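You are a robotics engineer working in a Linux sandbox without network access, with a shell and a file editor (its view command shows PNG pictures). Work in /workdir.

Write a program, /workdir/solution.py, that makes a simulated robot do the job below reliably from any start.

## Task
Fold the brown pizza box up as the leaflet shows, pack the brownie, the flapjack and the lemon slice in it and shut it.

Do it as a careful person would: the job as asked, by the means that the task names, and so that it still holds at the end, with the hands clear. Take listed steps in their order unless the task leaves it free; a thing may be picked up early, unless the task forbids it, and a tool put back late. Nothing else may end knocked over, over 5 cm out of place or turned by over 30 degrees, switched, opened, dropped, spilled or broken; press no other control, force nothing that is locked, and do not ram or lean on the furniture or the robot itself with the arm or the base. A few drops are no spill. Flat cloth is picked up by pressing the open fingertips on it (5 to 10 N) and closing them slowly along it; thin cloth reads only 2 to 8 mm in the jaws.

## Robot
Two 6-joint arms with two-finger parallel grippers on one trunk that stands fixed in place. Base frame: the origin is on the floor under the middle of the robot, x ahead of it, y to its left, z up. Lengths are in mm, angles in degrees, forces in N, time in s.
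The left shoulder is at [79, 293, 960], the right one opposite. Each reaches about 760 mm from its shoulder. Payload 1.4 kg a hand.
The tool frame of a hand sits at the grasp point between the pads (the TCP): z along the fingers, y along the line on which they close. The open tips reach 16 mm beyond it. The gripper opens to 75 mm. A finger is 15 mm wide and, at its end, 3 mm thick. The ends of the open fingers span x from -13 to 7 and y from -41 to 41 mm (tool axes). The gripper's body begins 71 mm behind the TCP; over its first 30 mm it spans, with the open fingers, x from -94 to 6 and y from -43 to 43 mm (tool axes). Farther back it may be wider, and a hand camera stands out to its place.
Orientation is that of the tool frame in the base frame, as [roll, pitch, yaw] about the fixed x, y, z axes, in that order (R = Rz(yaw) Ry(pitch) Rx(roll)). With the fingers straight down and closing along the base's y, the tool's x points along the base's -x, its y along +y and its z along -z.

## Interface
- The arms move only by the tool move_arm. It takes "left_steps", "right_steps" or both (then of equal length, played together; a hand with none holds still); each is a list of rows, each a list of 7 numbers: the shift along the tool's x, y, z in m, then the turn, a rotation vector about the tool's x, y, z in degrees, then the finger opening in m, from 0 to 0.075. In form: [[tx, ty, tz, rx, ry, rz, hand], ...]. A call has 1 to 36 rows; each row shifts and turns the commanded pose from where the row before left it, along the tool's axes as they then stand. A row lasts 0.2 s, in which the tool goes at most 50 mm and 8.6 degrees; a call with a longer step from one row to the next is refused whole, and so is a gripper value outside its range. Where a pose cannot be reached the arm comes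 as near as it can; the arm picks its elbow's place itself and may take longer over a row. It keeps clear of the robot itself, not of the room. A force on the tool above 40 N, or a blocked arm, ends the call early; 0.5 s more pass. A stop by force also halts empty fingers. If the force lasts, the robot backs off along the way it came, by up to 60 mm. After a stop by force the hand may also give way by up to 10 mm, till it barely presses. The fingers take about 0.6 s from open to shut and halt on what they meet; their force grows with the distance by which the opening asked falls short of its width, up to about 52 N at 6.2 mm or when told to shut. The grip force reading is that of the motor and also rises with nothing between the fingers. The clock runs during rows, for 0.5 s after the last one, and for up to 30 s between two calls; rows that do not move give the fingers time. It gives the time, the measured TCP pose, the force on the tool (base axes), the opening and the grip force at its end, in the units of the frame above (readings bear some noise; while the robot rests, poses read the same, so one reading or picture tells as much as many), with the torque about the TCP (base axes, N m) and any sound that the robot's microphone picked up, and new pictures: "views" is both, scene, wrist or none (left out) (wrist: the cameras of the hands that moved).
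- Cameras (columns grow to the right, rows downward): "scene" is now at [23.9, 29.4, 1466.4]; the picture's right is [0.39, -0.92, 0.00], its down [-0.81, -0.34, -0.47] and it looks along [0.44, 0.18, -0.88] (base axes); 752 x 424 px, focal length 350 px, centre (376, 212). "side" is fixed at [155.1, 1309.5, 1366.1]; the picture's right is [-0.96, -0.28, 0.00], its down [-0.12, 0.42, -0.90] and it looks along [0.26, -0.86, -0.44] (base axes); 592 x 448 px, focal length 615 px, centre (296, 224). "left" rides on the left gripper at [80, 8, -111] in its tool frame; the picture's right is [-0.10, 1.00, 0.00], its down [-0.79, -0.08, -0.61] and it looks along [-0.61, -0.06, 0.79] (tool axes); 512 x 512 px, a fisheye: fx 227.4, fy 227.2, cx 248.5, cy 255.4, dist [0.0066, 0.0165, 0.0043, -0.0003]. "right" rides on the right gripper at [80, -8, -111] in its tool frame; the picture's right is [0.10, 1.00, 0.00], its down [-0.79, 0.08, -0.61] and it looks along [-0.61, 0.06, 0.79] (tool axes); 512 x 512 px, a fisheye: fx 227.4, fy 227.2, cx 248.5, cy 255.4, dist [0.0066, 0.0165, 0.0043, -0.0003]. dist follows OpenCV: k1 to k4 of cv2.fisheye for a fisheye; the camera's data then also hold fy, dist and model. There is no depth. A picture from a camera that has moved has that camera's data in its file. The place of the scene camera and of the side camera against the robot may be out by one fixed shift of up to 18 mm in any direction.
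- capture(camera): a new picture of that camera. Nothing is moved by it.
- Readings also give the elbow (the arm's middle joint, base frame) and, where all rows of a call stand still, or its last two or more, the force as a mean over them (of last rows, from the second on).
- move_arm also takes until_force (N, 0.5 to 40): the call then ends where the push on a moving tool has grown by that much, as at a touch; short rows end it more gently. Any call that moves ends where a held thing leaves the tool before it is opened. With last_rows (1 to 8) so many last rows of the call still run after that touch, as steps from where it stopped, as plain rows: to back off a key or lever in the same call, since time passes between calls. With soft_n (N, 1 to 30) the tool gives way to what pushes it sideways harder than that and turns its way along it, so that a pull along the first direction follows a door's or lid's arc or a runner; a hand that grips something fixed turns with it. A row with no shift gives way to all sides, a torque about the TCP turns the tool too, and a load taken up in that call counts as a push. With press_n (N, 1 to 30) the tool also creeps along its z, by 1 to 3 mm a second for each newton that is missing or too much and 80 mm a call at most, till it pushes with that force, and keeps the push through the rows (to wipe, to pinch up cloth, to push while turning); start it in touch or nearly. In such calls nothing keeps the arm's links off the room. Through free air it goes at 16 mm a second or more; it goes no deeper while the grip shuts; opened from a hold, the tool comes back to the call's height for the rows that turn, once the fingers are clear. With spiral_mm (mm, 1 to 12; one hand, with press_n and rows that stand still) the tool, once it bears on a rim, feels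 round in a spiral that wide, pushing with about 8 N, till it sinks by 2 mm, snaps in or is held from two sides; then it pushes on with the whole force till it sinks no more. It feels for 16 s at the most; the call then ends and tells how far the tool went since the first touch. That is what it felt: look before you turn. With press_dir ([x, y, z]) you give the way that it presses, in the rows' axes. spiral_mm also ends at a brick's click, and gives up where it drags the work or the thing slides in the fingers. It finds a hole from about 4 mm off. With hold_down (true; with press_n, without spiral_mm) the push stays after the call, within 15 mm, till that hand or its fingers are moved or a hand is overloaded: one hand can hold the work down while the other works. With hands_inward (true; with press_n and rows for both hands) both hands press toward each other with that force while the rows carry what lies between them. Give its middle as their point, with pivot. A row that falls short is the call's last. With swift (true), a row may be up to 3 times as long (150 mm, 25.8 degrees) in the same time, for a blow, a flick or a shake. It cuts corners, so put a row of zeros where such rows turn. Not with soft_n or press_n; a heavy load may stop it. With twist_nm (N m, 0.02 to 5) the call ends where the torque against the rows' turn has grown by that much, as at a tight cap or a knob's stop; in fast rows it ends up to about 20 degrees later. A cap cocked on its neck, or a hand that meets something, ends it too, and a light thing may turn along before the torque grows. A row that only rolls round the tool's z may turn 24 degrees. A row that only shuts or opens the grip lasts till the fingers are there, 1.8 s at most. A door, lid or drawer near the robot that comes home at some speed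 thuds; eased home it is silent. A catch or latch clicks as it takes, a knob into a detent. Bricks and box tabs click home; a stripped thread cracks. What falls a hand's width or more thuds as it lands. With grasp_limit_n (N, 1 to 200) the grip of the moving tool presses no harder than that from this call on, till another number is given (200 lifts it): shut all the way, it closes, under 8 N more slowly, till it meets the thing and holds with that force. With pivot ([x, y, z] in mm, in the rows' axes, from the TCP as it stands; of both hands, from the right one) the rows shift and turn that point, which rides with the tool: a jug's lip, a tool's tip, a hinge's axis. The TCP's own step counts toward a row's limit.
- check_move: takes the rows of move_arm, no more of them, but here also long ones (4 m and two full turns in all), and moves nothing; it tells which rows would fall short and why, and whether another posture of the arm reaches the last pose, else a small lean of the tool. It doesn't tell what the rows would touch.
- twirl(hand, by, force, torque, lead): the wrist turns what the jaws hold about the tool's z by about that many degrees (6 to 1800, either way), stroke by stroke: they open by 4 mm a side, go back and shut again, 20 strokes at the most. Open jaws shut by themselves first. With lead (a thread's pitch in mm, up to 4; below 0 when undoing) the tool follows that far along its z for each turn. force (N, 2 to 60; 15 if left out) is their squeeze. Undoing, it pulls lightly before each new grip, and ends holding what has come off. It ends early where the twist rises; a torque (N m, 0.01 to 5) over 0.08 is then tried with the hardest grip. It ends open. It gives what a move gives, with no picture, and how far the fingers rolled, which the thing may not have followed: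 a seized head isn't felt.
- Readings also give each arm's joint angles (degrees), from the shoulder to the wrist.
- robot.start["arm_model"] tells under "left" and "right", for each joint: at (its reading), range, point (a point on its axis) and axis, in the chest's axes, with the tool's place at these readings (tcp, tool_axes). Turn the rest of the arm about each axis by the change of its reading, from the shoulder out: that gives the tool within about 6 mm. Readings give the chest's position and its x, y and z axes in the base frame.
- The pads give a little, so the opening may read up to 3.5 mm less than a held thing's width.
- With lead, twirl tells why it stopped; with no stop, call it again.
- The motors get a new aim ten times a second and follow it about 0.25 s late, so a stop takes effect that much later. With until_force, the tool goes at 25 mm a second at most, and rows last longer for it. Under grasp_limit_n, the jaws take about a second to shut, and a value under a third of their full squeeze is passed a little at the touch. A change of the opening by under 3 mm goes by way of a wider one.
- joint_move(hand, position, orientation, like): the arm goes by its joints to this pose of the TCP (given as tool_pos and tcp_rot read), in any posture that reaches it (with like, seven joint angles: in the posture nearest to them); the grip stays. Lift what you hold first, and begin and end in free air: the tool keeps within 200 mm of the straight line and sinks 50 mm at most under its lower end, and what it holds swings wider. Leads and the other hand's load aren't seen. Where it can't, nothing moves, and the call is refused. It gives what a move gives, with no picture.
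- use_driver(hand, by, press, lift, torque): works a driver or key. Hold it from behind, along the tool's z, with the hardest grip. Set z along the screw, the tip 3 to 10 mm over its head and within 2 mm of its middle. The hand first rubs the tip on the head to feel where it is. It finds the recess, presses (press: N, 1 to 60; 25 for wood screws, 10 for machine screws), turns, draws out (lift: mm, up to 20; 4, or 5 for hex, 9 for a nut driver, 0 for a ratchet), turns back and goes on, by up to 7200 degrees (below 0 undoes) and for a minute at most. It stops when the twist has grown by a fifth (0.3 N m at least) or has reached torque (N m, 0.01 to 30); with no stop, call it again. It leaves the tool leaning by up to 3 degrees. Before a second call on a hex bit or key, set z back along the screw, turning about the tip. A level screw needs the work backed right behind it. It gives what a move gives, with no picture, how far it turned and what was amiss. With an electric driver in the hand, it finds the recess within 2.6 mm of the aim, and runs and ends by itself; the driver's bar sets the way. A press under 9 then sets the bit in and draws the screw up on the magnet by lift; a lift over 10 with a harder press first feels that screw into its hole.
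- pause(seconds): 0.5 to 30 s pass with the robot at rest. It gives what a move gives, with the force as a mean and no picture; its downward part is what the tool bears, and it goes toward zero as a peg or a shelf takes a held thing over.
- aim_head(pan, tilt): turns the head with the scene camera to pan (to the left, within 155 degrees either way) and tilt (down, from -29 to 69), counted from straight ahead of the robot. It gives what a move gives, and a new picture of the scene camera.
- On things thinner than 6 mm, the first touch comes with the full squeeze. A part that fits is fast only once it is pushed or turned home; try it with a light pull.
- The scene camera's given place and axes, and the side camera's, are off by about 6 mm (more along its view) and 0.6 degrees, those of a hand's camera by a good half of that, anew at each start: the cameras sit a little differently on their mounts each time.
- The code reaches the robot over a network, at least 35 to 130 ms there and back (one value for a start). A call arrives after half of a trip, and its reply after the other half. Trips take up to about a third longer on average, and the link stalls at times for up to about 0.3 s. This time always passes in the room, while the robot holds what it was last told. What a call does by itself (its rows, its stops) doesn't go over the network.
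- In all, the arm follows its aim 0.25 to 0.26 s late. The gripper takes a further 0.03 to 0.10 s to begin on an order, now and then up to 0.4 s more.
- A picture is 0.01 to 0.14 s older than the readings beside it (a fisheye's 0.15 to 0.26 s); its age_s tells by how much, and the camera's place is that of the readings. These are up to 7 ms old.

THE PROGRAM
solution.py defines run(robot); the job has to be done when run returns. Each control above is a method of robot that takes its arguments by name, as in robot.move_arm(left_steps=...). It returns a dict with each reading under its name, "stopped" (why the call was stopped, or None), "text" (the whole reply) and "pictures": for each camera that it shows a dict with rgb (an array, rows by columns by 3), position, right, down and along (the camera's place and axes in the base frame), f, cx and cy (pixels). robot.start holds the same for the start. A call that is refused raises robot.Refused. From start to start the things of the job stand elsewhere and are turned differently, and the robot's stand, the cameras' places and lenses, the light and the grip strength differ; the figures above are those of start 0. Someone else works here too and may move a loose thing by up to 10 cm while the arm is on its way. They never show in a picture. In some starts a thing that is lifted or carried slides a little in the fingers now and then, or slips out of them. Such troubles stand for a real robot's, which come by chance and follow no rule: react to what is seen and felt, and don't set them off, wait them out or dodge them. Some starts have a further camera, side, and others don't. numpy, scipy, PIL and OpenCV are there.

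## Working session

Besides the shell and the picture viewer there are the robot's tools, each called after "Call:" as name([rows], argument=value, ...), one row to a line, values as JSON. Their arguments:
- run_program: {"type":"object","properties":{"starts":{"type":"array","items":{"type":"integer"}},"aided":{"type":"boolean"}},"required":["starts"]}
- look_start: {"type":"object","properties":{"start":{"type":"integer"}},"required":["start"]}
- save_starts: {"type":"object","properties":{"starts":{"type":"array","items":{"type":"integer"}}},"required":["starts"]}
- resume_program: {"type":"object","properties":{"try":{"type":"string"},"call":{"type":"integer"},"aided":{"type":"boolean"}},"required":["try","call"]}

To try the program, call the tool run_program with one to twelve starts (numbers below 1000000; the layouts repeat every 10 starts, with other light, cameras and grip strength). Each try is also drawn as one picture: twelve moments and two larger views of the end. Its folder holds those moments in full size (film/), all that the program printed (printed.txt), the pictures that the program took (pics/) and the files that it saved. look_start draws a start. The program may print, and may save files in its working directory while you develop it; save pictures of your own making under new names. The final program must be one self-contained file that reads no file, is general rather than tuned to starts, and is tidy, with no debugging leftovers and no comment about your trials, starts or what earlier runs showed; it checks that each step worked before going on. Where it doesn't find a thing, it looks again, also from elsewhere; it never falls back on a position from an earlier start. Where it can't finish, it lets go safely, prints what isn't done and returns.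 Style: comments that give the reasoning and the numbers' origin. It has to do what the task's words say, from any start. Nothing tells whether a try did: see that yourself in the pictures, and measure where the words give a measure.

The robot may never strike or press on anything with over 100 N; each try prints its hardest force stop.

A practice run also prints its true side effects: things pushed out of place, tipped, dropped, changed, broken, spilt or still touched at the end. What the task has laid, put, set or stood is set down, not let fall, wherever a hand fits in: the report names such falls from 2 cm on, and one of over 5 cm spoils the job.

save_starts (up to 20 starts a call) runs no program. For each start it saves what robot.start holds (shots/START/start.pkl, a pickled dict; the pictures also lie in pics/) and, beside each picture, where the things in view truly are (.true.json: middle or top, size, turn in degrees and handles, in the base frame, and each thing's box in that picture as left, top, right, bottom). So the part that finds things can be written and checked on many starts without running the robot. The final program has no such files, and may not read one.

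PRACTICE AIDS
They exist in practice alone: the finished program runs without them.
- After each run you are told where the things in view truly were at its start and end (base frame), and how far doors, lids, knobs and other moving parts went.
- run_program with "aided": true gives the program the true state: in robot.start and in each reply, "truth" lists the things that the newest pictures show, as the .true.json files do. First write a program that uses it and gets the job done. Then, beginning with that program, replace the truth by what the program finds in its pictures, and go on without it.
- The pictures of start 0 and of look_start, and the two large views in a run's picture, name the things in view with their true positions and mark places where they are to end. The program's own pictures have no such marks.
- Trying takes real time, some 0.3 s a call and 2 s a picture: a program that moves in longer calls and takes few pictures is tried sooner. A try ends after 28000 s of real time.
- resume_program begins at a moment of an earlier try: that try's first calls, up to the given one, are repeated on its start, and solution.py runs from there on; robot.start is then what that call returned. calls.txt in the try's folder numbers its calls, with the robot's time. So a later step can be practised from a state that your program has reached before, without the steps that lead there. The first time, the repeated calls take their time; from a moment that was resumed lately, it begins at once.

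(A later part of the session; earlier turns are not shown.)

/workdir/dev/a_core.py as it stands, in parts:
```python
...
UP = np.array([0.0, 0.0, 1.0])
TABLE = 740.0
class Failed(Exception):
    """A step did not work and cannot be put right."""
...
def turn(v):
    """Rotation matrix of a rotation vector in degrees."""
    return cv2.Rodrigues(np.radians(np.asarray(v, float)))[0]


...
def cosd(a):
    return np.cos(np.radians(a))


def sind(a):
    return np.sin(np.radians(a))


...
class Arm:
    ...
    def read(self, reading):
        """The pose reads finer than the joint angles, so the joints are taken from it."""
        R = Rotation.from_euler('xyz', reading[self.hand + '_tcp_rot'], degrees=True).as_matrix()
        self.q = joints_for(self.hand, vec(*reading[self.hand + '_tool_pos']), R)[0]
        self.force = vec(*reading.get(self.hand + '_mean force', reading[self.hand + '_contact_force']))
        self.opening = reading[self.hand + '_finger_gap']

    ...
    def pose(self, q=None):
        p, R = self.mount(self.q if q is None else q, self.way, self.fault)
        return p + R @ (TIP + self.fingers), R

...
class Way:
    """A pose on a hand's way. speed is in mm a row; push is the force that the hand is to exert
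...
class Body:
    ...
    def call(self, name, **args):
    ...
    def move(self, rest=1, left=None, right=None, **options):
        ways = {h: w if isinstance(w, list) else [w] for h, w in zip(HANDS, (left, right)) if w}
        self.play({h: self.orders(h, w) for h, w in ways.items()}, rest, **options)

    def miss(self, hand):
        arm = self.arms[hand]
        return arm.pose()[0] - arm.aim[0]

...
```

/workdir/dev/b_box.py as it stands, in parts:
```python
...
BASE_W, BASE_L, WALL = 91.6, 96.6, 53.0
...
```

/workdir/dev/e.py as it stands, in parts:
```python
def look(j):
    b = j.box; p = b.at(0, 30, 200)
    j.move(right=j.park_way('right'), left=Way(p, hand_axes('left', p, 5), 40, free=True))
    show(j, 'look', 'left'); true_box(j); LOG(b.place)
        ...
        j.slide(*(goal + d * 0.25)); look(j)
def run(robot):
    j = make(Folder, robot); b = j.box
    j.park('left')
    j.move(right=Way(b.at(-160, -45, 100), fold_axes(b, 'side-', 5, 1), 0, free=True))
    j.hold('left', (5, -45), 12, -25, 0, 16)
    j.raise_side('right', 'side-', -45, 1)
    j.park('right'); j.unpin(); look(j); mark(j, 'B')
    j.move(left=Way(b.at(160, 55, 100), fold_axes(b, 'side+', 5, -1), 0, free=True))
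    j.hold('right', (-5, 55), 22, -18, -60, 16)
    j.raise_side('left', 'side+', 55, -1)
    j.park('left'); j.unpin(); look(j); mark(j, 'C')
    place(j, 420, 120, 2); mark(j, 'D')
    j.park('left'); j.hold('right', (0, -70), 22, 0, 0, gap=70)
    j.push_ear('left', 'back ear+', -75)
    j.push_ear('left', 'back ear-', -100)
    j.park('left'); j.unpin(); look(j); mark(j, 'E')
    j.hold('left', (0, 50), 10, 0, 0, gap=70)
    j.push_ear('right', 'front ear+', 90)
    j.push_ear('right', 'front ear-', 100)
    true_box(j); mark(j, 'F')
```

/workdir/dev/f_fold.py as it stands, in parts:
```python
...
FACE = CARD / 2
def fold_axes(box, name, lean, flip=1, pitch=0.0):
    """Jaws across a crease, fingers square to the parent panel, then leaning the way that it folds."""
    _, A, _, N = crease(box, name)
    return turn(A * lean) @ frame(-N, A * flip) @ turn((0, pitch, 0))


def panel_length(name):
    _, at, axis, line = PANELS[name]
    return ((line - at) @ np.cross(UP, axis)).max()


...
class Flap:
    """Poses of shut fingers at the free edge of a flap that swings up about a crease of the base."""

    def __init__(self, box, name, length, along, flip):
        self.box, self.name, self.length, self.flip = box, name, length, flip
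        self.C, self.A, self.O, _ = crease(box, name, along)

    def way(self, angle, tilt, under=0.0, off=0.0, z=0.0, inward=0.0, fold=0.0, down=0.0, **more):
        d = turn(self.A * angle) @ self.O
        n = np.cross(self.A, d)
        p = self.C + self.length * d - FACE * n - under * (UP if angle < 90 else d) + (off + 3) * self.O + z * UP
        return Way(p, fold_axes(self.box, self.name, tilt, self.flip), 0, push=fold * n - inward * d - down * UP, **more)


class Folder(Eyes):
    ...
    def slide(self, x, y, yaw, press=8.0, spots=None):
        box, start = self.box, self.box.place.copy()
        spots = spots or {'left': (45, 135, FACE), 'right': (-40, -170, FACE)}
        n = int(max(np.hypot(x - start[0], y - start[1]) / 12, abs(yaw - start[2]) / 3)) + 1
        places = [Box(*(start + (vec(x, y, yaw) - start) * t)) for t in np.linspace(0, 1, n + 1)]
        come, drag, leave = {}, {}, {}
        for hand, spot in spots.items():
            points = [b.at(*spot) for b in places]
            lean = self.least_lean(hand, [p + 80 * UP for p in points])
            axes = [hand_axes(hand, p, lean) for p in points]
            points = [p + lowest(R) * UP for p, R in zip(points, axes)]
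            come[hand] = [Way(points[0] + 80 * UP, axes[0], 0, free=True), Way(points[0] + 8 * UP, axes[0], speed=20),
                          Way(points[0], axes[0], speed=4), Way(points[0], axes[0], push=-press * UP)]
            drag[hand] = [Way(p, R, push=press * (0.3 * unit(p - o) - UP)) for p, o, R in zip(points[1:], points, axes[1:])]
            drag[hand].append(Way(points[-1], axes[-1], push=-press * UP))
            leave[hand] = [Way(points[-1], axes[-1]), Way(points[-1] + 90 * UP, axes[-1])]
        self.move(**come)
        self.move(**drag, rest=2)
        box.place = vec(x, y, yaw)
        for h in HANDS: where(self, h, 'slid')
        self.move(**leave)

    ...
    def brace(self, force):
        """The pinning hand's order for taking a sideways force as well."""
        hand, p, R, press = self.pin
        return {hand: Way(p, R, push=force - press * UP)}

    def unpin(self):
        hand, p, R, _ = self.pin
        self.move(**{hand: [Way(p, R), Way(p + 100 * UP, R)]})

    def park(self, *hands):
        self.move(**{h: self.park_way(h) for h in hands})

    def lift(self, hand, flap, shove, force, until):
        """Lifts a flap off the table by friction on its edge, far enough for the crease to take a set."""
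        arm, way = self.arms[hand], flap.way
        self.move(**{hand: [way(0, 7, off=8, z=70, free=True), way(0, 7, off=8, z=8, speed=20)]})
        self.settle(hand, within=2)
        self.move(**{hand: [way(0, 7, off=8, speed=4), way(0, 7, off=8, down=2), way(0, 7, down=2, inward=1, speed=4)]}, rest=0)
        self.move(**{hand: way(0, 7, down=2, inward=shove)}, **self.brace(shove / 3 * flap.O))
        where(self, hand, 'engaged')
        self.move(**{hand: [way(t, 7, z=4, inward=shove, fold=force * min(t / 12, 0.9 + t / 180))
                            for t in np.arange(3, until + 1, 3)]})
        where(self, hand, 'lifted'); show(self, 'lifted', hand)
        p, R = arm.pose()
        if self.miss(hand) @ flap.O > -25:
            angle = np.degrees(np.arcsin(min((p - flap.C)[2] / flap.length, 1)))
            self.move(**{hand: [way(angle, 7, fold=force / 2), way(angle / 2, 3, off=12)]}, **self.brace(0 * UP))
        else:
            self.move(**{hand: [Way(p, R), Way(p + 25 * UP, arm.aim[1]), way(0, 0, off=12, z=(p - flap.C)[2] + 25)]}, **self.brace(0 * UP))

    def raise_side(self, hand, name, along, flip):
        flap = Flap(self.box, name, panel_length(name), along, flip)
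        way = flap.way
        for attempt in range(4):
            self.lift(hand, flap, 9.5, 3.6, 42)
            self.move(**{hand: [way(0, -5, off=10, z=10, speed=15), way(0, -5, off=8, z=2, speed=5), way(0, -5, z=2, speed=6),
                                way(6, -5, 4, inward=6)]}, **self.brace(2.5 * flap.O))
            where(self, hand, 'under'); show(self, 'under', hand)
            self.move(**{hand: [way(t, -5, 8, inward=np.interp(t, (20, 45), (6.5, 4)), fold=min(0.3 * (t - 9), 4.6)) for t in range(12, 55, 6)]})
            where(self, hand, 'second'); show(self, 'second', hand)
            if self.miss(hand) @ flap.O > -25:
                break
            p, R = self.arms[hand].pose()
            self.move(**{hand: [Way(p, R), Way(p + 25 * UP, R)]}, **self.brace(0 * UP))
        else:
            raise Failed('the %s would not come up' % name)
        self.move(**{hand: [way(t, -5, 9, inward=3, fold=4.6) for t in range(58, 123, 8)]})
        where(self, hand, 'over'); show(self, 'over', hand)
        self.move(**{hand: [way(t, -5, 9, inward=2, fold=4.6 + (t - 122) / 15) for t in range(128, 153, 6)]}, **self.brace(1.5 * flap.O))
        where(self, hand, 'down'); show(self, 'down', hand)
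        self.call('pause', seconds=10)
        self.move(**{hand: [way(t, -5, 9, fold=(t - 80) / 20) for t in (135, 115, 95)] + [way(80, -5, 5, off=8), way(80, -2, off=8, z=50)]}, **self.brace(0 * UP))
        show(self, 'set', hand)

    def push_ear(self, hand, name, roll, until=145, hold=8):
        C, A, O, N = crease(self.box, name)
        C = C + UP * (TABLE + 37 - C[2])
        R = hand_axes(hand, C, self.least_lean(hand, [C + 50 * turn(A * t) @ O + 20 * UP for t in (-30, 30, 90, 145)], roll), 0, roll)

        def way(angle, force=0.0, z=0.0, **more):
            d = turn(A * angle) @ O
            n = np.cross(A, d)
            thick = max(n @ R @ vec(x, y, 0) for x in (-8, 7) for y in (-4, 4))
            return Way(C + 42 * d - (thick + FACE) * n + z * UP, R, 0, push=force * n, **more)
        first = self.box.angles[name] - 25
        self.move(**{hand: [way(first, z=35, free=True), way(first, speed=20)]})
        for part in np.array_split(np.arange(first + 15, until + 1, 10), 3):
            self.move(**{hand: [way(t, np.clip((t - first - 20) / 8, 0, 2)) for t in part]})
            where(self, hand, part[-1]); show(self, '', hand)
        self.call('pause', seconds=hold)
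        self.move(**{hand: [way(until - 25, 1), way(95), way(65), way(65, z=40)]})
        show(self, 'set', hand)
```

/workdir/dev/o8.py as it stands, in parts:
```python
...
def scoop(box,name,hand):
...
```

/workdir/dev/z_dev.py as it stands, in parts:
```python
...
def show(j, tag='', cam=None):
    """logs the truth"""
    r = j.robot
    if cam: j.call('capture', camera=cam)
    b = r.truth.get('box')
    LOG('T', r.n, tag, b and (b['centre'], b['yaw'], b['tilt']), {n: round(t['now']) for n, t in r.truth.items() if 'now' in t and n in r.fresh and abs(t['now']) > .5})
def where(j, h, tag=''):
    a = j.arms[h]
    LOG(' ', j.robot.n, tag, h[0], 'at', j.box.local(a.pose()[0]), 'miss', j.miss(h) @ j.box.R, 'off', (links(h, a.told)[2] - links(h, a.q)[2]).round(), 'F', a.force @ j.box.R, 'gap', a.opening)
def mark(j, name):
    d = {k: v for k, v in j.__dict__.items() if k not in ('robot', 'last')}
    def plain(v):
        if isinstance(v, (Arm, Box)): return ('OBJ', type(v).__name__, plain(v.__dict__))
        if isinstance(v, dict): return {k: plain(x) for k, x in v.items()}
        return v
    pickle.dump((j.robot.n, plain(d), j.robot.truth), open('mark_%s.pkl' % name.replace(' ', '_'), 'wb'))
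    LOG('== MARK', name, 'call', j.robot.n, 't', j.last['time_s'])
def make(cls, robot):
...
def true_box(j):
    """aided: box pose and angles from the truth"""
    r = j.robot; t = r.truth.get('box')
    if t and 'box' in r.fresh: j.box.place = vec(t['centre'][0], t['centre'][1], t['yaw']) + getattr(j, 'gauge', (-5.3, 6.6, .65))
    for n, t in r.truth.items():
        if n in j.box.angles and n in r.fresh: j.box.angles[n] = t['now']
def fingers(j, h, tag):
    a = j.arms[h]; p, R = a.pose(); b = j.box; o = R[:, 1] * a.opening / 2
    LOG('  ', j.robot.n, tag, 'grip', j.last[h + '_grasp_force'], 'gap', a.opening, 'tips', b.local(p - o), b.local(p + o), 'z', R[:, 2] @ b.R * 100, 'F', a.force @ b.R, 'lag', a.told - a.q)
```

View /workdir/runs/051_start4/film.png

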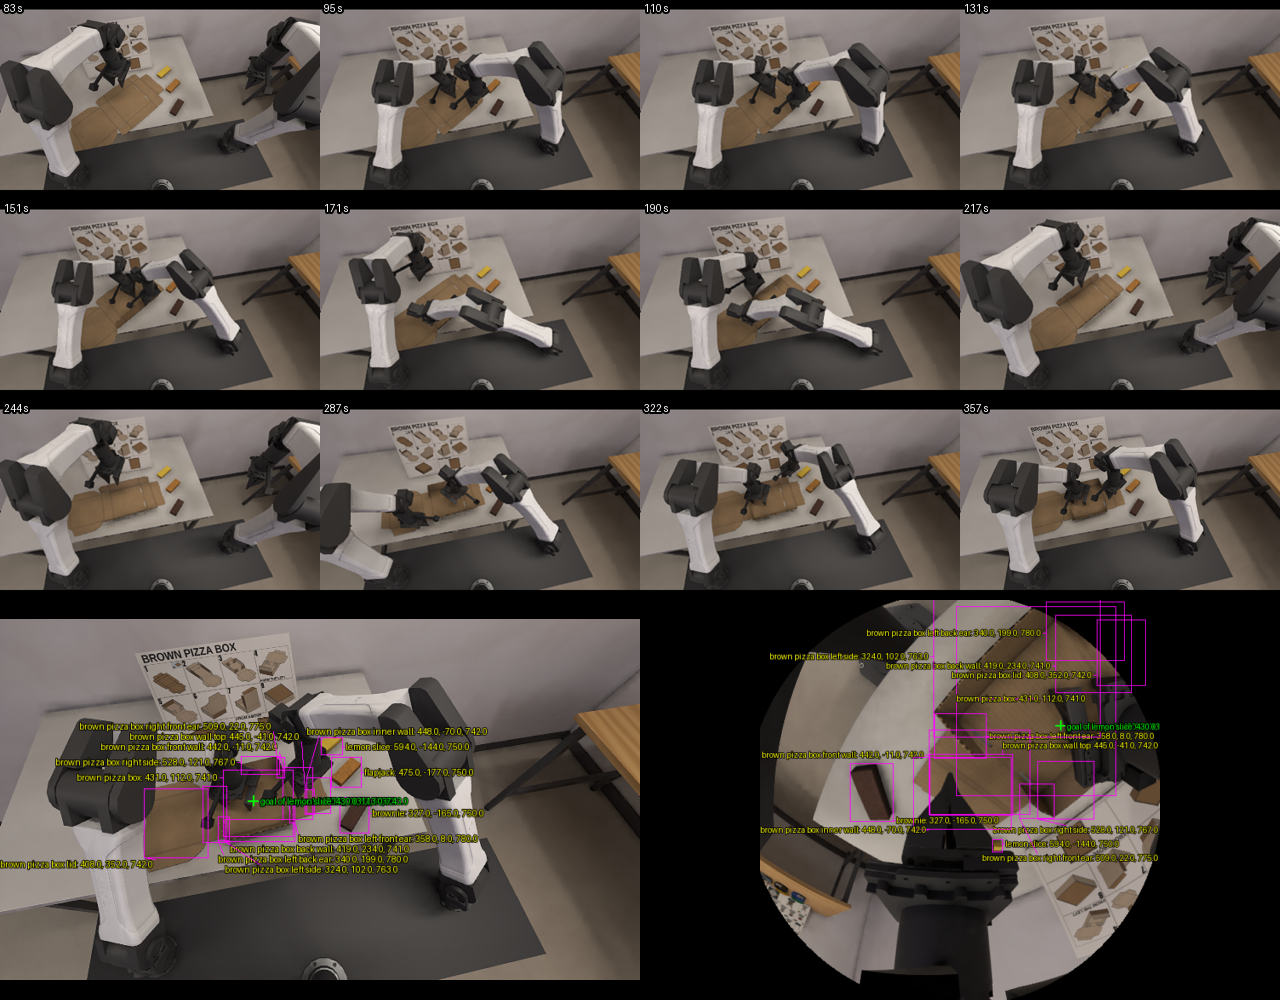

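```bash
cd /workdir/dev; python3 - <<'E'
s=open('f_fold.py').read()
a=s.index("    def raise_side"); b=s.index("    def push_ear")
new='''    def scoop(self, hand, flap, shove, force, first, under=9):
        """Gets a flat flap up to about 55 degrees, with the fingers behind its edge."""
        way = flap.way
        for attempt in range(4):
            self.lift(hand, flap, shove, force * 0.8, first)
            self.move(**{hand: [way(0, -5, off=10, z=10, speed=15), way(0, -5, off=8, z=2, speed=5), way(0, -5, z=2, speed=6),
                                way(6, -5, 4, inward=shove * 0.65)]}, **self.brace(shove / 4 * flap.O))
            where(self, hand, 'under'); show(self, 'under', hand)
            self.move(**{hand: [way(t, -5, under, inward=shove * np.interp(t, (20, 45), (0.7, 0.4)), fold=force * min((t - 9) / 15, 1))
                                for t in range(12, 55, 6)]})
            where(self, hand, 'second'); show(self, 'second', hand)
            if self.miss(hand) @ flap.O > -25 * flap.length / 53:
                return
            p, R = self.arms[hand].pose()
            self.move(**{hand: [Way(p, R), Way(p + 25 * UP, R)]}, **self.brace(0 * UP))
        raise Failed('the %s would not come up' % flap.name)

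    def push_home(self, hand, toward, most):
        """Pushes harder until the tip has got as far as it was told to. The arm gives about 5 mm a newton."""
        arm = self.arms[hand]
        (p, R), push, more = arm.aim, arm.push[:3], 0
        for _ in range(4):
            short = -self.miss(hand) @ toward
            if short < 1.5 or more >= most:
                break
            more = min(more + 0.3 + 0.2 * short, most)
            self.move(**{hand: Way(p, R, push=push + more * toward)})

    def raise_side(self, hand, name, along, flip):
        flap = Flap(self.box, name, panel_length(name), along, flip)
        way = flap.way
        self.scoop(hand, flap, 9.5, 4.6, 42)
        self.move(**{hand: [way(t, -5, 8, inward=max(0, (75 - t) / 10), fold=4.6) for t in range(60, 101, 8)]})
        where(self, hand, 'up'); show(self, 'up', hand)
        self.move(**{hand: [way(t, -5, 8, fold=4.6) for t in range(108, 125, 8)]})
        where(self, hand, 'over'); show(self, 'over', hand)
        self.move(**{hand: [way(t, -5, 8, fold=4.6 + (t - 122) / 25) for t in range(130, 149, 6)]}, **self.brace(1.5 * flap.O))
        where(self, hand, 'down'); show(self, 'down', hand)
        self.push_home(hand, turn(flap.A * 238) @ flap.O, 4)
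        where(self, hand, 'home'); show(self, 'home', hand)
        self.call('pause', seconds=10)
        self.move(**{hand: [way(t, -5, 8, fold=(t - 80) / 20) for t in (135, 115, 95)] + [way(80, -5, 5, off=8), way(80, -2, off=8, z=50)]}, **self.brace(0 * UP))
        show(self, 'set', hand)

    def roll_front(self, hand='right', flip=1):
        flap = Flap(self.box, 'front', 111, -5, flip)
        C, A, O = flap.C, flap.A, flap.O
        self.scoop(hand, flap, 5.5, 2.0, 30, 12)
        self.move(**{hand: [flap.way(t, -5, 12, inward=max(0, (75 - t) / 15), fold=2.0) for t in range(60, 91, 6)]})
        where(self, hand, 'up'); show(self, 'up', hand); mark(self, 'G')
        self.roll_over(hand, flap)

    def roll_over(self, hand, flap):
        C, A, O, flip = flap.C, flap.A, flap.O, flap.flip

        def way(t):
            d, n = turn(A * t) @ UP, turn(A * t) @ -O
            lead = C + WALL * UP + 6.9 * turn(A * t / 2) @ UP + 41 * d - FACE * n
            tilt = np.interp(t, (0, 70, 100, 150), (-5, -14, -14, 0))
            inward = turn(A * tilt) @ -O
            lead = lead - np.interp(t, (70, 110), (3, 0)) * inward
            gap = max(((C - lead) @ O + FACE) / cosd(tilt) + np.interp(t, (20, 60, 100, 135), (0, 9, 9, 0)), 0)
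            push = np.interp(t, (0, 15), (2, 4.5)) * (max(cosd(t), 0.1) * -O - 1.15 * sind(t) * UP)
            return Way(lead - gap / 2 * inward, fold_axes(self.box, 'front', tilt, flip), gap, push=push)
        for part in np.array_split(np.arange(7.5, 181, 7.5), 6):
            self.move(**{hand: [way(t) for t in part]})
            fingers(self, hand, part[-1]); show(self, '', hand)
        p, R = self.arms[hand].aim
        self.move(**{hand: Way(p, R, 0)}, grasp_limit_n=20, rest=6)
        fingers(self, hand, 'squeezed'); show(self, '', hand)
        self.move(**{hand: [Way(p, R, 25), Way(p + 90 * UP, R, 25)]}, grasp_limit_n=200)
        show(self, 'set', hand)

'''
s=s[:a]+new+s[b:]
s=s.replace("{'left': (45, 135, FACE), 'right': (-40, -170, FACE)}","{'left': (-15, 150, FACE), 'right': (-40, -170, FACE)}").replace("press * (0.3 * unit","press * (0.45 * unit")
s=s.replace("        if self.miss(hand) @ flap.O > -25:\n            angle","        if self.miss(hand) @ flap.O > -25:\n            angle")
open('f_fold.py','w').write(s)
s=open('e.py').read()
s=s.replace("true_box(j); mark(j, 'F')","true_box(j); mark(j, 'F')\n    j.roll_front(); mark(j, 'H')\n    j.park('right'); j.unpin(); look(j)")
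open('e.py','w').write(s)
E
../mk -r 048 A f_fold.py e.py && ./dry
```

```text
resume 048_start4 call 37
right run:879 hold:668 11 [383. 152. 845.] [ 64.  58.  52.  51. 110. -59.]
left run:880 raise_side:733 scoop:707 9 [519. 242. 750.] [ 10.  68.  49.  66.  84. -48.]
right run:881 unpin:679 11 [383. 152. 845.] [ 64.  58.  52.  51. 110. -59.]
right run:881 look:864 13 [408. 119. 853.] [ 59.  55.  55.  52. 110. -57.]
left run:882 place:870 look:864 13 [424. 153. 941.] [22. 34. 66. 74. 88. -1.]
right run:891 roll_front:750 -4 [422.  18. 840.] [36. 66. 33. 80. 86. 30.]Traceback (most recent call last):
  File "/workdir/dev/./dry", line 26, in <module>
    try: S.run(Rb())
         ~~~~~^^^^^^
  File "/workdir/solution.py", line 891, in run
    j.roll_front(); mark(j, 'H')
    ~~~~~~~~~~~~^^
  File "/workdir/solution.py", line 750, in roll_front
    self.move(**{hand: [flap.way(t, -5, 12, inward=max(0, (75 - t) / 15), fold=2.0) for t in range(60, 91, 6)]})
    ~~~~~~~~~^^^^^^^^^^^^^^^^^^^^^^^^^^^^^^^^^^^^^^^^^^^^^^^^^^^^^^^^^^^^^^^^^^^^^^^^^^^^^^^^^^^^^^^^^^^^^^^^^^^
  File "/workdir/solution.py", line 241, in move
    self.play({h: self.orders(h, w) for h, w in ways.items()}, rest, **options)
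                  ~~~~~~~~~~~^^^^^^
  File "/workdir/solution.py", line 217, in orders
    out.append((arm.order(p, R, push0 + (w.push - push0) * t), gap0 + (gap - gap0) * t))
                ~~~~~~~~~^^^^^^^^^^^^^^^^^^^^^^^^^^^^^^^^^^^^
  File "/workdir/dev/./dry", line 23, in order
    rooms[self.hand]=min(rooms.get(self.hand,99),r); q=o(self,p,R,push)
                                                       ~^^^^^^^^^^^^^^^
  File "/workdir/solution.py", line 149, in order
    raise Failed('the %s hand cannot reach %s' % (self.hand, np.round(p)))
solution.Failed: the right hand cannot reach [422.  18. 840.]
```

```bash
cd /workdir/dev; python3 - <<'E'
s=open('f_fold.py').read()
s=s.replace("def __init__(self, box, name, length, along, flip):\n        self.box, self.name, self.length, self.flip = box, name, length, flip","def __init__(self, box, name, length, along, flip, pitch=0.0):\n        self.box, self.name, self.length, self.flip, self.pitch = box, name, length, flip, pitch")
s=s.replace("return Way(p, fold_axes(self.box, self.name, tilt, self.flip), 0,","pitch = self.pitch * min((p[2] - TABLE) / 85, 1)\n        return Way(p, fold_axes(self.box, self.name, tilt, self.flip, pitch), 0,")
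s=s.replace("Flap(self.box, 'front', 111, -5, flip)","Flap(self.box, 'front', 111, -12, flip, -15)")
s=s.replace("fold_axes(self.box, 'front', tilt, flip), gap","fold_axes(self.box, 'front', tilt, flip, flap.pitch * np.interp(t, (60, 150), (1, 0.5))), gap")
open('f_fold.py','w').write(s)
E
sed -i 's/place(j, 420, 120, 2)/place(j, 415, 112, 2)/' e.py
../mk -r 048 A f_fold.py e.py && ./dry
```

```text
resume 048_start4 call 37
right run:880 hold:669 11 [383. 152. 845.] [ 64.  58.  52.  51. 110. -59.]
left run:881 raise_side:734 scoop:708 9 [519. 242. 750.] [ 10.  68.  49.  66.  84. -48.]
right run:882 unpin:680 11 [383. 152. 845.] [ 64.  58.  52.  51. 110. -59.]
right run:882 look:865 13 [408. 119. 853.] [ 59.  55.  55.  52. 110. -57.]
left run:883 place:871 look:865 13 [417. 143. 941.] [24. 33. 67. 74. 88. -1.]
right run:892 roll_front:753 roll_over:773 11 [410.  18. 843.] [40. 54. 52. 69. 94. 34.]
dry ok
```

Call:
resume_program(try="048_start4", call=37, aided=true)

```text
start 4: the program ran to its end; ended at 379 s after 158 calls; force stops 0; side effects: none; picture: runs/052_start4/film.png
truly, at the start (base frame, mm): brown pizza box middle [389.0, 133.0, 741.0], turned -11.0 degrees; brownie middle [327.0, -165.0, 750.0], turned 137.0 degrees; brown pizza box inside top [389.0, 135.0, 743.0], turned -11.0 degrees; flapjack middle [475.0, -177.0, 750.0], turned 128.0 degrees; lemon slice middle [594.0, -144.0, 750.0], turned 126.0 degrees; brown pizza box left side middle [273.0, 156.0, 741.0], turned to 0.0 degrees (shut 90.0, open 0.0); brown pizza box back wall middle [412.0, 254.0, 741.0], turned to -0.0 degrees (shut 90.0, open 0.0); brown pizza box left back ear middle [296.0, 276.0, 741.0], turned to 0.0 degrees (shut 90.0, open 0.0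); brown pizza box right side middle [505.0, 110.0, 741.0], turned to 0.0 degrees (shut 90.0, open 0.0); brown pizza box front wall middle [365.0, 12.0, 741.0], turned to -0.0 degrees (shut 90.0, open 0.0); brown pizza box left front ear middle [249.0, 35.0, 741.0], turned to -0.0 degrees (shut 90.0, open 0.0); brown pizza box right back ear middle [528.0, 230.0, 741.0], turned to 0.0 degrees (shut 90.0, open 0.0); brown pizza box wall top middle [359.0, -17.0, 741.0], turned to -0.0 degrees (shut 90.0, open 0.0); brown pizza box lid middle [435.0, 370.0, 741.0], turned to 0.0 degrees (shut 90.0, open 0.0); brown pizza box left lid wing middle [330.0, 394.0, 741.0], turned to 0.0 degrees (shut 90.0, open 0.0); brown pizza box inner wall middle [353.0, -46.0, 741.0], turned to -0.0 degrees (shut 90.0, open 0.0)
truly, at the end (base frame, mm): brown pizza box middle [428.0, 109.0, 741.0], turned 3.0 degrees; brownie middle [327.0, -165.0, 750.0], turned 137.0 degrees; brown pizza box inside top [427.0, 111.0, 743.0], turned 3.0 degrees; flapjack middle [475.0, -177.0, 750.0], turned 128.0 degrees; lemon slice middle [594.0, -144.0, 750.0], turned 126.0 degrees; brown pizza box inner wall middle [434.0, -3.0, 808.0], turned to 68.6 degrees (shut 90.0, open 0.0); brown pizza box right back ear middle [486.0, 207.0, 770.0], turned to 88.4 degrees (shut 90.0, open 0.0); brown pizza box left side middle [335.0, 104.0, 768.0], turned to 86.9 degrees (shut 90.0, open 0.0); brown pizza box right side middle [520.0, 115.0, 768.0], turned to 86.9 degrees (shut 90.0, open 0.0); brown pizza box left back ear middle [328.0, 226.0, 768.0], turned to 0.9 degrees (shut 90.0, open 0.0); brown pizza box back wall middle [420.0, 232.0, 742.0], turned to 0.2 degrees (shut 90.0, open 0.0);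 brown pizza box left front ear middle [369.0, 10.0, 770.0], turned to 85.0 degrees (shut 90.0, open 0.0); brown pizza box wall top middle [435.0, -21.0, 787.0], turned to 15.5 degrees (shut 90.0, open 0.0); brown pizza box right front ear middle [497.0, 18.0, 770.0], turned to 85.3 degrees (shut 90.0, open 0.0); brown pizza box front wall middle [434.0, -4.0, 763.0], turned to 52.1 degrees (shut 90.0, open 0.0); brown pizza box lid middle [414.0, 350.0, 742.0], turned to -0.2 degrees (shut 90.0, open 0.0)
truly, parts that move: brown pizza box left side turns from 90 (shut) to 0 (open) degrees: 0 at the start, 0 to 146.7 on the way, 86.9 at the end; brown pizza box back wall turns from 90 (shut) to 0 (open) degrees: -0 at the start, -3.4 to 0.2 on the way, 0.2 at the end; brown pizza box left back ear turns from 90 (shut) to 0 (open) degrees: 0 at the start, -27.9 to 16.6 on the way, 0.9 at the end; brown pizza box right side turns from 90 (shut) to 0 (open) degrees: 0 at the start, 0 to 145.4 on the way, 86.9 at the end; brown pizza box front wall turns from 90 (shut) to 0 (open) degrees: -0 at the start, -0.2 to 93.5 on the way, 52.1 at the end; brown pizza box left front ear turns from 90 (shut) to 0 (open) degrees: -0 at the start, -27.9 to 142.9 on the way, 85 at the end; brown pizza box right back ear turns from 90 (shut) to 0 (open) degrees: 0 at the start, -25.3 to 149.3 on the way, 88.4 at the end; brown pizza box wall top turns from 90 (shut) to 0 (open) degrees: -0 at the start, -4 to 54 on the way, 15.5 at the end
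```

```bash
cd /workdir; ./lg 230 | sed "s/'//g; s/\.0//g; s/back ear/be/g; s/front ear/fe/g"
```

```text
 46 engaged r at [-139.9 -44.6 0.1] miss [7.9 0.4 1.5] off [62. 39. 10.] F [-11.1 0.8 3.9] gap 0
 47 lifted r at [-132.7 -44.4 26.7] miss [2.4 0.6 -11.9] off [67. 39. 18.] F [-16.1 0. 0.4] gap 0
T 48 lifted ([424, 102, 741], 33, 0) {side-: 30}
 50 under r at [-140.5 -44.4 1.3] miss [7.1 0.6 1.2] off [42. 24. 13.] F [-8.2 0.4 2.3] gap 0
T 51 under ([424, 102, 741], 33, 0) {side-: 8}
 52 second r at [-129.1 -44.2 29.3] miss [-2.1 0.8 -3.9] off [47. 25. 16.] F [-11.6 0.3 0.2] gap 0
T 53 second ([424, 102, 741], 33, 0) {side-: 40}
 54 up r at [-77.7 -44.4 48.4] miss [10.5 0.6 3.6] off [25. 10. 2.] F [-10. -0.1 2.5] gap 0
T 55 up ([424, 102, 741], 33, 0) {side-: 105}
 56 over r at [-59.9 -44.9 39.7] miss [10.6 0.1 1.4] off [16. 3. -5.] F [-9.8 0.1 3.] gap 0
T 57 over ([424, 102, 741], 33, 0) {side-: 129}
 58 down r at [-54.1 -45.1 32.8] miss [3. -0.1 7.6] off [14. -0. -22.] F [-8.9 -0.4 8.6] gap 0
T 59 down ([424, 102, 741], 33, 0) {side-: 140, be-: -11, fe-: -11}
 63 home r at [-51.1 -45.4 29.9] miss [5.9 -0.4 4.8] off [20. 0. -24.] F [-7.7 0.1 9.5] gap 0
T 64 home ([424, 102, 741], 33, 0) {side-: 145, be-: -22, fe-: -22}
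T 67 set ([424, 102, 741], 33, 0) {side-: 87, be-: -13, fe-: -13}
T 71 look ([424, 102, 741], 33, 0) {side-: 87, be-: -13, fe-: -13}
[418.7 108.6 33.6]
== MARK B call 71 t 144.4
 79 engaged l at [143.4 55.9 1.6] miss [-4.4 0.9 3.1] off [-59. -22. -15.] F [10. 0.3 3.4] gap 0.1
 80 lifted l at [137.4 55.1 25.2] miss [2.3 0.1 -13.3] off [-74. -24. 2.] F [15. -4. -1.8] gap 0.1
T 81 lifted ([424, 102, 741], 33, 0) {side-: 87, be-: -13, side+: 25, fe-: -13}
 83 under l at [145.7 48.7 3.4] miss [-1.9 -6.3 3.2] off [-40. -16. -4.] F [11.3 -4.7 1.9] gap 0.1
T 84 under ([424, 102, 741], 33, 0) {side-: 87, be-: -13, side+: 7, fe-: -13}
 85 second l at [138.7 48.5 23.6] miss [11.6 -6.5 -9.6] off [-49. -22. 11.] F [13.5 -5.2 -1.8] gap 0.1
T 86 second ([424, 102, 741], 33, 0) {side-: 87, be-: -13, side+: 29, fe-: -13}
 87 up l at [83.7 51.2 46.7] miss [-4.4 -3.8 1.9] off [-26. -11. -1.] F [6.8 -4.4 0.8] gap 0.1
T 88 up ([424, 102, 741], 33, 0) {side-: 87, be-: -13, side+: 104, fe-: -13}
 89 over l at [66.3 53.9 33.9] miss [-4.3 -1.1 -4.3] off [-21. -10. 1.] F [7.2 -3.5 0.2] gap 0.1
T 90 over ([424, 102, 741], 33, 0) {side-: 87, be-: -13, side+: 134, fe-: -13}
 91 down l at [63.3 53.4 30.1] miss [6.2 -1.6 4.9] off [-27. -13. -15.] F [7.7 -2.7 6.7] gap 0.1
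T 92 down ([424, 102, 741], 33, 0) {side-: 87, be-: -13, side+: 139, fe-: -13, be+: -8, fe+: -8}
 95 home l at [60.4 53.5 27.2] miss [3.3 -1.5 2.] off [-40. -15. -20.] F [8.2 -2.9 8.7] gap 0.1
T 96 home ([424, 102, 741], 33, 0) {side-: 87, be-: -13, side+: 143, fe-: -13, be+: -18, fe+: -18}
T 99 set ([424, 102, 741], 33, 0) {side-: 87, be-: -13, side+: 86, fe-: -13, be+: -11, fe+: -12}
T 103 look ([425, 102, 741], 33, 0) {side-: 87, be-: -13, side+: 86, fe-: -13, be+: -11, fe+: -11}
[419.7 108.6 33.6]
== MARK C call 103 t 205.9
 105 slid l at [-18.4 150.1 2.8] miss [-3.4 0.1 1.3] off [-3. 6. -21.] F [-4.3 -1. 10.9] gap 0.1
 105 slid r at [-35.7 -162.7 3.6] miss [4.3 7.3 0.7] off [-19. -12. -12.] F [3.6 2.4 6.] gap 0
T 108 look ([424, 106, 742], 8, 0) {side-: 86, be-: -13, side+: 86, fe-: -13, be+: -11, inner: 1, fe+: -11}
[418.7 112.6 8.7]
 110 slid l at [-24.5 151.7 2.8] miss [-9.5 1.7 1.3] off [4. 5. -19.] F [-3.5 -1.2 10.8] gap 0
 110 slid r at [-32.1 -163.3 3.8] miss [7.9 6.7 2.3] off [-13. -4. -15.] F [5.3 1.8 7.7] gap 0
T 113 look ([422, 106, 742], 5, 0) {side-: 86, be-: -13, side+: 86, fe-: -13, be+: -11, fe+: -11}
[416.7 112.6 5.7]
== MARK D call 113 t 233.5
 117 28.6 l at [74.9 133. 30.2] miss [-6.9 -1.6 -6.2] off [-4. -8. 11.] F [7.2 1.4 -1.3] gap 0
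T 118 ([423, 106, 741], 5, 0) {side-: 86, side+: 93, fe-: -13, be+: 33, fe+: -11}
 119 88.6 l at [55. 97.3 35.4] miss [3. -6.4 -3.2] off [0. -9. 11.] F [5.8 0.1 -2.2] gap 0
T 120 ([423, 106, 741], 5, 0) {side-: 86, be-: -13, side+: 90, fe-: -13, be+: 98, fe+: -11}
 121 138.6 l at [73.8 58.1 41.] miss [12.9 -7.8 3.1] off [-1. -5. -3.] F [-4.4 3.5 0.5] gap 0
T 122 ([423, 106, 741], 5, 0) {side-: 86, be-: -13, side+: 82, fe-: -13, be+: 149, fe+: -11}
T 125 set ([423, 107, 741], 5, 0) {side-: 86, side+: 81, fe-: -13, be+: 89, fe+: -11}
 127 27.2 l at [-77.7 132.6 35.5] miss [2.2 -0.8 -0.9] off [16. -1. 2.] F [-5.5 0.5 1.5] gap 0
T 128 ([423, 107, 742], 5, 0) {side-: 97, be-: 17, side+: 81, fe-: -13, fe+: -11}
 129 87.2 l at [-75.9 119.3 33.3] miss [-24. 14.7 -4.8] off [28. -23. 6.] F [-5.9 7.5 2.5] gap 0
T 130 ([423, 106, 743], 5, 1) {side-: 106, back: -3, be-: 16, side+: 81, front: 1, fe-: -13, be+: 89, fe+: -11}
 131 137.2 l at [-89.9 82.8 31.] miss [-32. 14. -6.8] off [19. -18. 8.] F [2.6 3.2 2.] gap 0
T 132 ([423, 106, 742], 5, 1) {side-: 106, back: -3, be-: 14, side+: 81, front: 1, fe-: -13, be+: 89, fe+: -11}
T 135 set ([427, 108, 741], 3, 0) {side-: 87, be-: 1, side+: 81, front: 1, fe-: -13, be+: 89, fe+: -11}
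T 139 look ([427, 108, 741], 3, 0) {side-: 87, be-: 1, side+: 81, front: 1, fe-: -13, be+: 89, fe+: -11}
[421.7 114.6 3.6]
== MARK E call 139 t 291
 142 28.6 r at [72.1 -128.1 28.] miss [-11.6 6.3 -9.4] off [-1. 3. 14.] F [7.9 2.5 -2.7] gap 0.2
T 143 ([427, 108, 741], 3, 0) {side-: 87, be-: 1, side+: 92, front: 1, fe-: -13, be+: 88, fe+: 44}
 144 88.6 r at [49.8 -95. 35.9] miss [-4.5 8.5 -5.9] off [5. 8. 12.] F [-2.8 -2.5 -0.7] gap 0.2
T 145 ([427, 108, 741], 3, 0) {side-: 87, be-: 1, side+: 89, front: 1, fe-: -13, be+: 88, fe+: 95}
 146 138.6 r at [72.4 -57. 47.5] miss [8.8 8.7 7.1] off [0. 1. -6.] F [-7.1 -4.9 0.7] gap 0.2
T 147 ([427, 108, 741], 3, 0) {side-: 87, be-: 1, side+: 77, front: 1, fe-: -13, be+: 88, fe+: 144}
T 150 set ([427, 108, 741], 3, 0) {side-: 87, be-: 1, side+: 78, front: 1, fe-: -13, be+: 88, fe+: 85}
 152 26.9 r at [-75.6 -129.2 35.7] miss [4.1 4.4 -0.5] off [14. 1. -0.] F [-6.9 -1.9 0.9] gap 0.2
T 153 ([427, 108, 741], 3, 0) {side-: 94, be-: 1, side+: 78, fe-: 25, be+: 88, fe+: 85}
 154 86.9 r at [-74.9 -127.1 36.6] miss [-23.4 -22.3 -0.9] off [22. 36. -1.] F [-8.1 -9.7 3.8] gap 0.2
T 155 ([427, 108, 742], 3, 0) {side-: 94, be-: 1, side+: 78, fe-: 27, be+: 88, fe+: 85}
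 156 136.9 r at [-67.9 -71.4 35.6] miss [-10.4 -2.7 -1.7] off [-2. 11. -3.] F [-3.7 -5.5 1.1] gap 0.2
T 157 ([427, 109, 741], 3, 0) {side-: 81, be-: 1, side+: 78, fe-: 142, be+: 88, fe+: 85}
T 160 set ([427, 109, 741], 3, 0) {side-: 80, be-: 1, side+: 78, fe-: 84, be+: 88, fe+: 85}
== MARK F call 160 t 335.2
 166 engaged r at [-7. -207.3 1.6] miss [5. 3.3 3.] off [-5. 34. -11.] F [-1.6 -7.9 4.5] gap 0.2
 167 lifted r at [-9. -191.6 53.4] miss [3. 4.8 -4.8] off [0. 32. 12.] F [6.6 -1.1 -0.1] gap 0.2
T 168 lifted ([427, 109, 741], 3, 0) {side-: 80, be-: 1, side+: 78, front: 16, fe-: 84, be+: 88, top: 12, inner: 11, fe+: 85}
 170 under r at [-13.8 -207.1 2.8] miss [-1.8 3.1 -3.4] off [5. 19. 12.] F [5.8 -2.1 -0.9] gap 0.2
T 171 under ([427, 109, 741], 3, 0) {side-: 80, be-: 1, side+: 78, front: 1, fe-: 84, be+: 88, top: -1, fe+: 85}
 172 second r at [-14.8 -176.7 74.6] miss [-2.8 -10.7 -2.3] off [9. 34. 19.] F [0.3 -6.5 -1.] gap 0.2
T 173 second ([427, 109, 741], 3, 0) {side-: 80, be-: 1, side+: 78, front: 29, fe-: 84, be+: 88, top: 14, inner: 13, fe+: 85}
 174 up r at [-12.9 -97. 100.1] miss [-0.9 4. 1.1] off [1. 11. -3.] F [-5.8 -5.8 -0.2] gap 0.2
T 175 up ([427, 109, 741], 3, 0) {side-: 80, be-: 1, side+: 78, front: 85, fe-: 88, be+: 88, top: 7, inner: 6, fe+: 88}
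== MARK G call 175 t 355.8
 176 30 grip 0.1 gap 21.4 tips [-14.1 -89.5 90.6] [-14.4 -68.4 94.3] z [25.2 17.4 -95.2] F [4.9 1.4 2.2] lag [0.1 -1.5 1.5 -2.9 -2.5 1.2]
T 177 ([427, 109, 741], 3, 0) {side-: 80, be-: 1, side+: 78, front: 94, fe-: 112, be+: 88, top: 22, inner: 13, fe+: 106}
 178 60 grip 0.1 gap 46.5 tips [-13.7 -96.2 66.7] [-13.8 -51.2 78.4] z [25.2 24.3 -93.7] F [2.9 1.7 3.1] lag [-0.3 -0.2 1.6 -0. -0.3 0.1]
T 179 ([427, 109, 741], 3, 0) {side-: 80, be-: 1, side+: 78, front: 94, fe-: 112, be+: 88, top: 50, inner: 14, fe+: 108}
 180 90 grip 0.1 gap 56.1 tips [-12.6 -100.2 51.] [-12.9 -46.1 66.1] z [20.9 26.4 -94.2] F [-5.5 -4.5 7.9] lag [-0.4 3.2 0.6 0.2 1.6 -0.8]
T 181 ([427, 109, 741], 3, 0) {side-: 81, be-: 1, side+: 81, front: 93, fe-: 111, be+: 88, top: 54, inner: 25, fe+: 111}
 182 120 grip 2.9 gap 48.1 tips [-11.9 -94.6 49.6] [-12.4 -47.4 58.7] z [16.2 18.8 -96.9] F [-6. -6.3 11.6] lag [0.7 4.1 1.5 -1.6 3.4 0.4]
T 183 ([427, 109, 741], 3, 0) {side-: 82, be-: 1, side+: 82, front: 92, fe-: 109, be+: 88, top: 42, inner: 49, fe+: 109}
 184 150 grip 31.1 gap 35.3 tips [-12.3 -94.7 51.6] [-12.4 -59.5 54.4] z [12.7 7.9 -98.9] F [-6.1 -7.9 13.4] lag [1.4 6.7 -2.2 -0.6 4.3 1.1]
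T 185 ([427, 109, 741], 3, 0) {side-: 83, be-: 1, side+: 83, front: 92, fe-: 103, be+: 88, top: 11, inner: 91, fe+: 103}
 186 180 grip 56 gap 24.7 tips [-13.8 -94.2 52.3] [-13.6 -69.6 54.7] z [12.9 9.6 -98.7] F [1.7 -1. 13.6] lag [0.4 4.3 -0.8 -1.9 4.4 -0.9]
T 187 ([427, 109, 741], 3, 0) {side-: 84, be-: 1, side+: 84, front: 91, fe-: 98, be+: 88, top: -4, inner: 113, fe+: 98}
 188 squeezed grip 18.6 gap 11 tips [-13.3 -94.8 50.3] [-13.2 -83.9 51.] z [13.5 6.6 -98.9] F [0.1 -0.3 11.1] lag [0.3 4.3 -1.3 -1.8 3.2 -0.4]
T 189 ([428, 109, 741], 3, 0) {side-: 87, be-: 1, side+: 87, front: 90, fe-: 90, be+: 88, top: 26, inner: 126, fe+: 90}
T 191 set ([428, 109, 741], 3, 0) {side-: 87, be-: 1, side+: 87, front: 52, fe-: 85, be+: 88, top: 16, inner: 69, fe+: 85}
== MARK H call 191 t 370.4
T 195 look ([428, 109, 741], 3, 0) {side-: 87, be-: 1, side+: 87, front: 52, fe-: 85, be+: 88, top: 16, inner: 69, fe+: 85}
[422.7 115.6 3.6]
```

```bash
cd /workdir; dev/vw 052 -c 106,60,406,400 -k 1.3 -n 4 175 179 181 183 185 187 189 191
```

```text
/workdir/runs/052_start4 ['189_right', '191_right']
```

View /workdir/tmp/a.png

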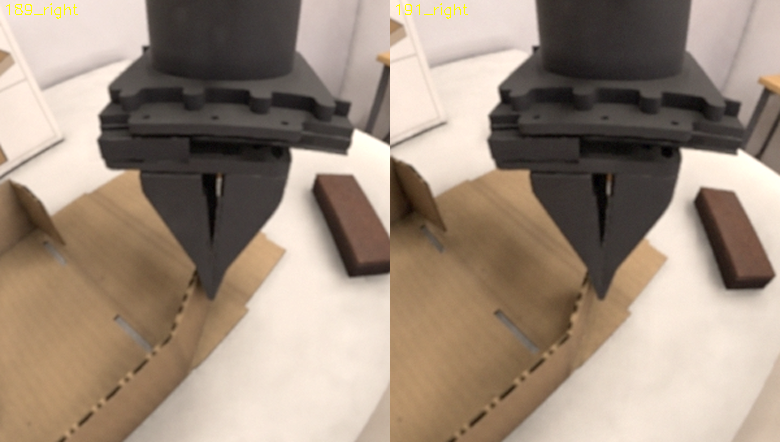

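```bash
cd /workdir; ls runs/052_start4/pics/*.png | tail -14 | xargs -n1 basename | tr '\n' ' '; dev/vw 052 -c 106,60,406,400 -k 1.2 -n 4 211 215 217 219 221 223 225 227
```

```text
197_right.png 205_right.png 209_right.png 211_right.png 213_right.png 215_right.png 217_right.png 219_right.png 221_right.png 223_right.png 225_right.png 227_right.png 230_right.png 234_left.png /workdir/runs/052_start4 ['211_right', '215_right', '217_right', '219_right', '221_right', '223_right', '225_right', '227_right']
```

View /workdir/tmp/a.png

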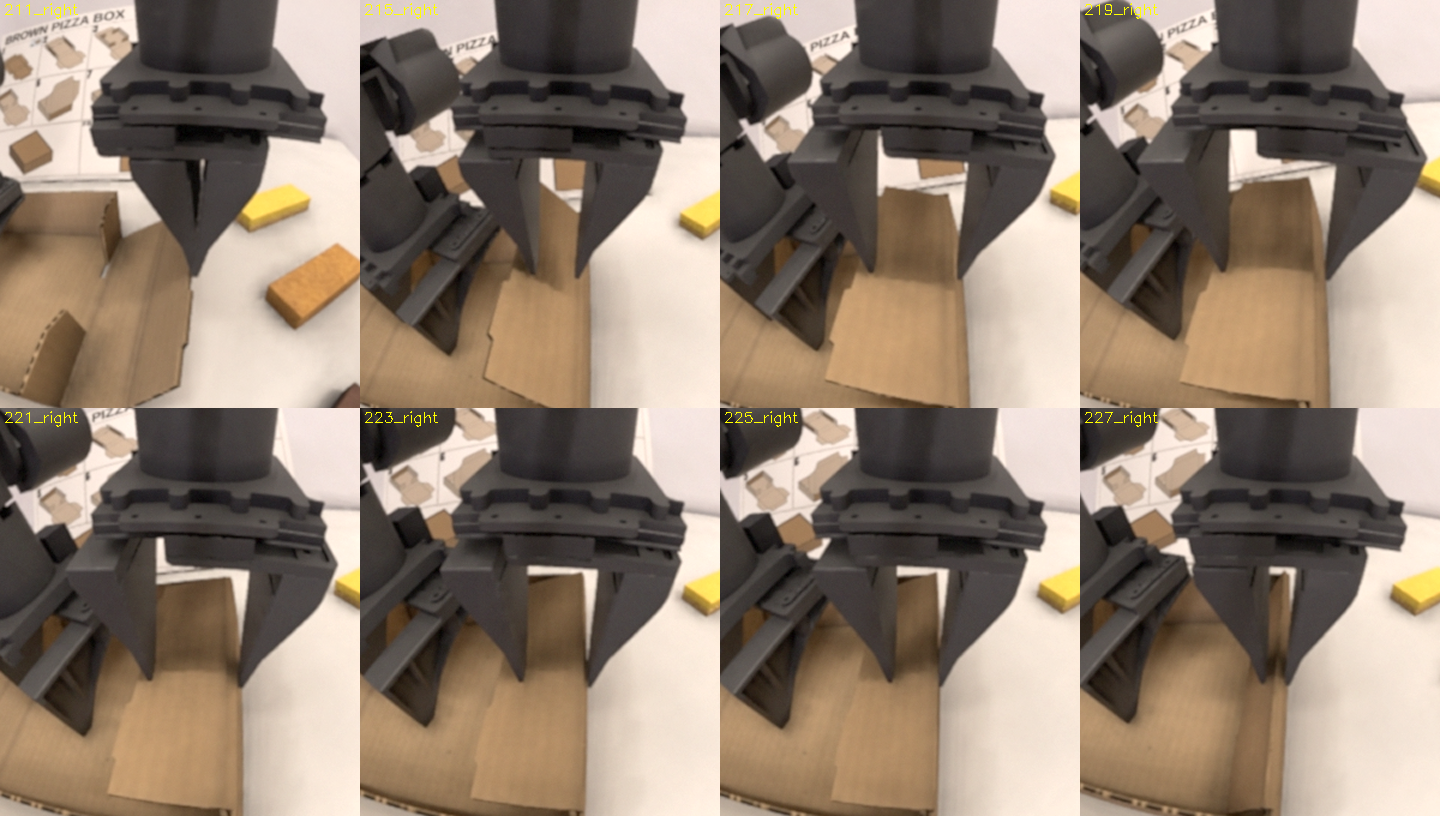

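```bash
cd /workdir; tail -3 runs/052_start4/calls.txt | cut -c1-150; grep -n -E "^ *(160|175)[ :.]" runs/052_start4/calls.txt | cut -c1-150
cd dev; python3 - <<'E'
s=open('f_fold.py').read()
s=s.replace("np.interp(t, (0, 70, 100, 150), (-5, -14, -14, 0))","np.interp(t, (0, 60, 90, 120, 160), (-5, -25, -25, -14, 0))")
s=s.replace("np.interp(t, (20, 60, 100, 135), (0, 9, 9, 0))","np.interp(t, (10, 45, 88, 115), (0, 15, 15, 0))")
open('f_fold.py','w').write(s)
open('e2.py','w').write(open('e.py').read().split('def run')[0]+'''def run(robot):
    j = make(Folder, robot); b = j.box
    j.roll_over('right', Flap(b, 'front', 111, -12, 1, -15)); mark(j, 'H')
    j.park('right'); j.unpin(); look(j)
''')
E
../mk -r 052 G f_fold.py e2.py && ./dry
cat > ../lg <<'E'
#!/bin/bash
sed "s/  */ /g; s/\[ /[/g; s/ \]/]/g; s/'//g; s/\.0\b//g; s/back ear/be/g; s/front ear/fe/g; s/: / /g" $(ls -d /workdir/runs/* | tail -1)/log.txt | cut -c1-${1:-200}
E
```

```text
193 377.5 s move_arm
194 378.9 s move_arm
195 379.0 s capture
160:160 335.3 s capture
175:175 355.9 s capture
resume 052_start4 call 175
right run:874 roll_over:773 6 [416.  22. 843.] [40. 57. 48. 71. 94. 34.]
right run:875 park:683 11 [437. -30. 862.] [33. 52. 53. 71. 94. 31.]
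left run:875 look:865 13 [420. 146. 941.] [23. 33. 66. 74. 88. -1.]
dry ok
```

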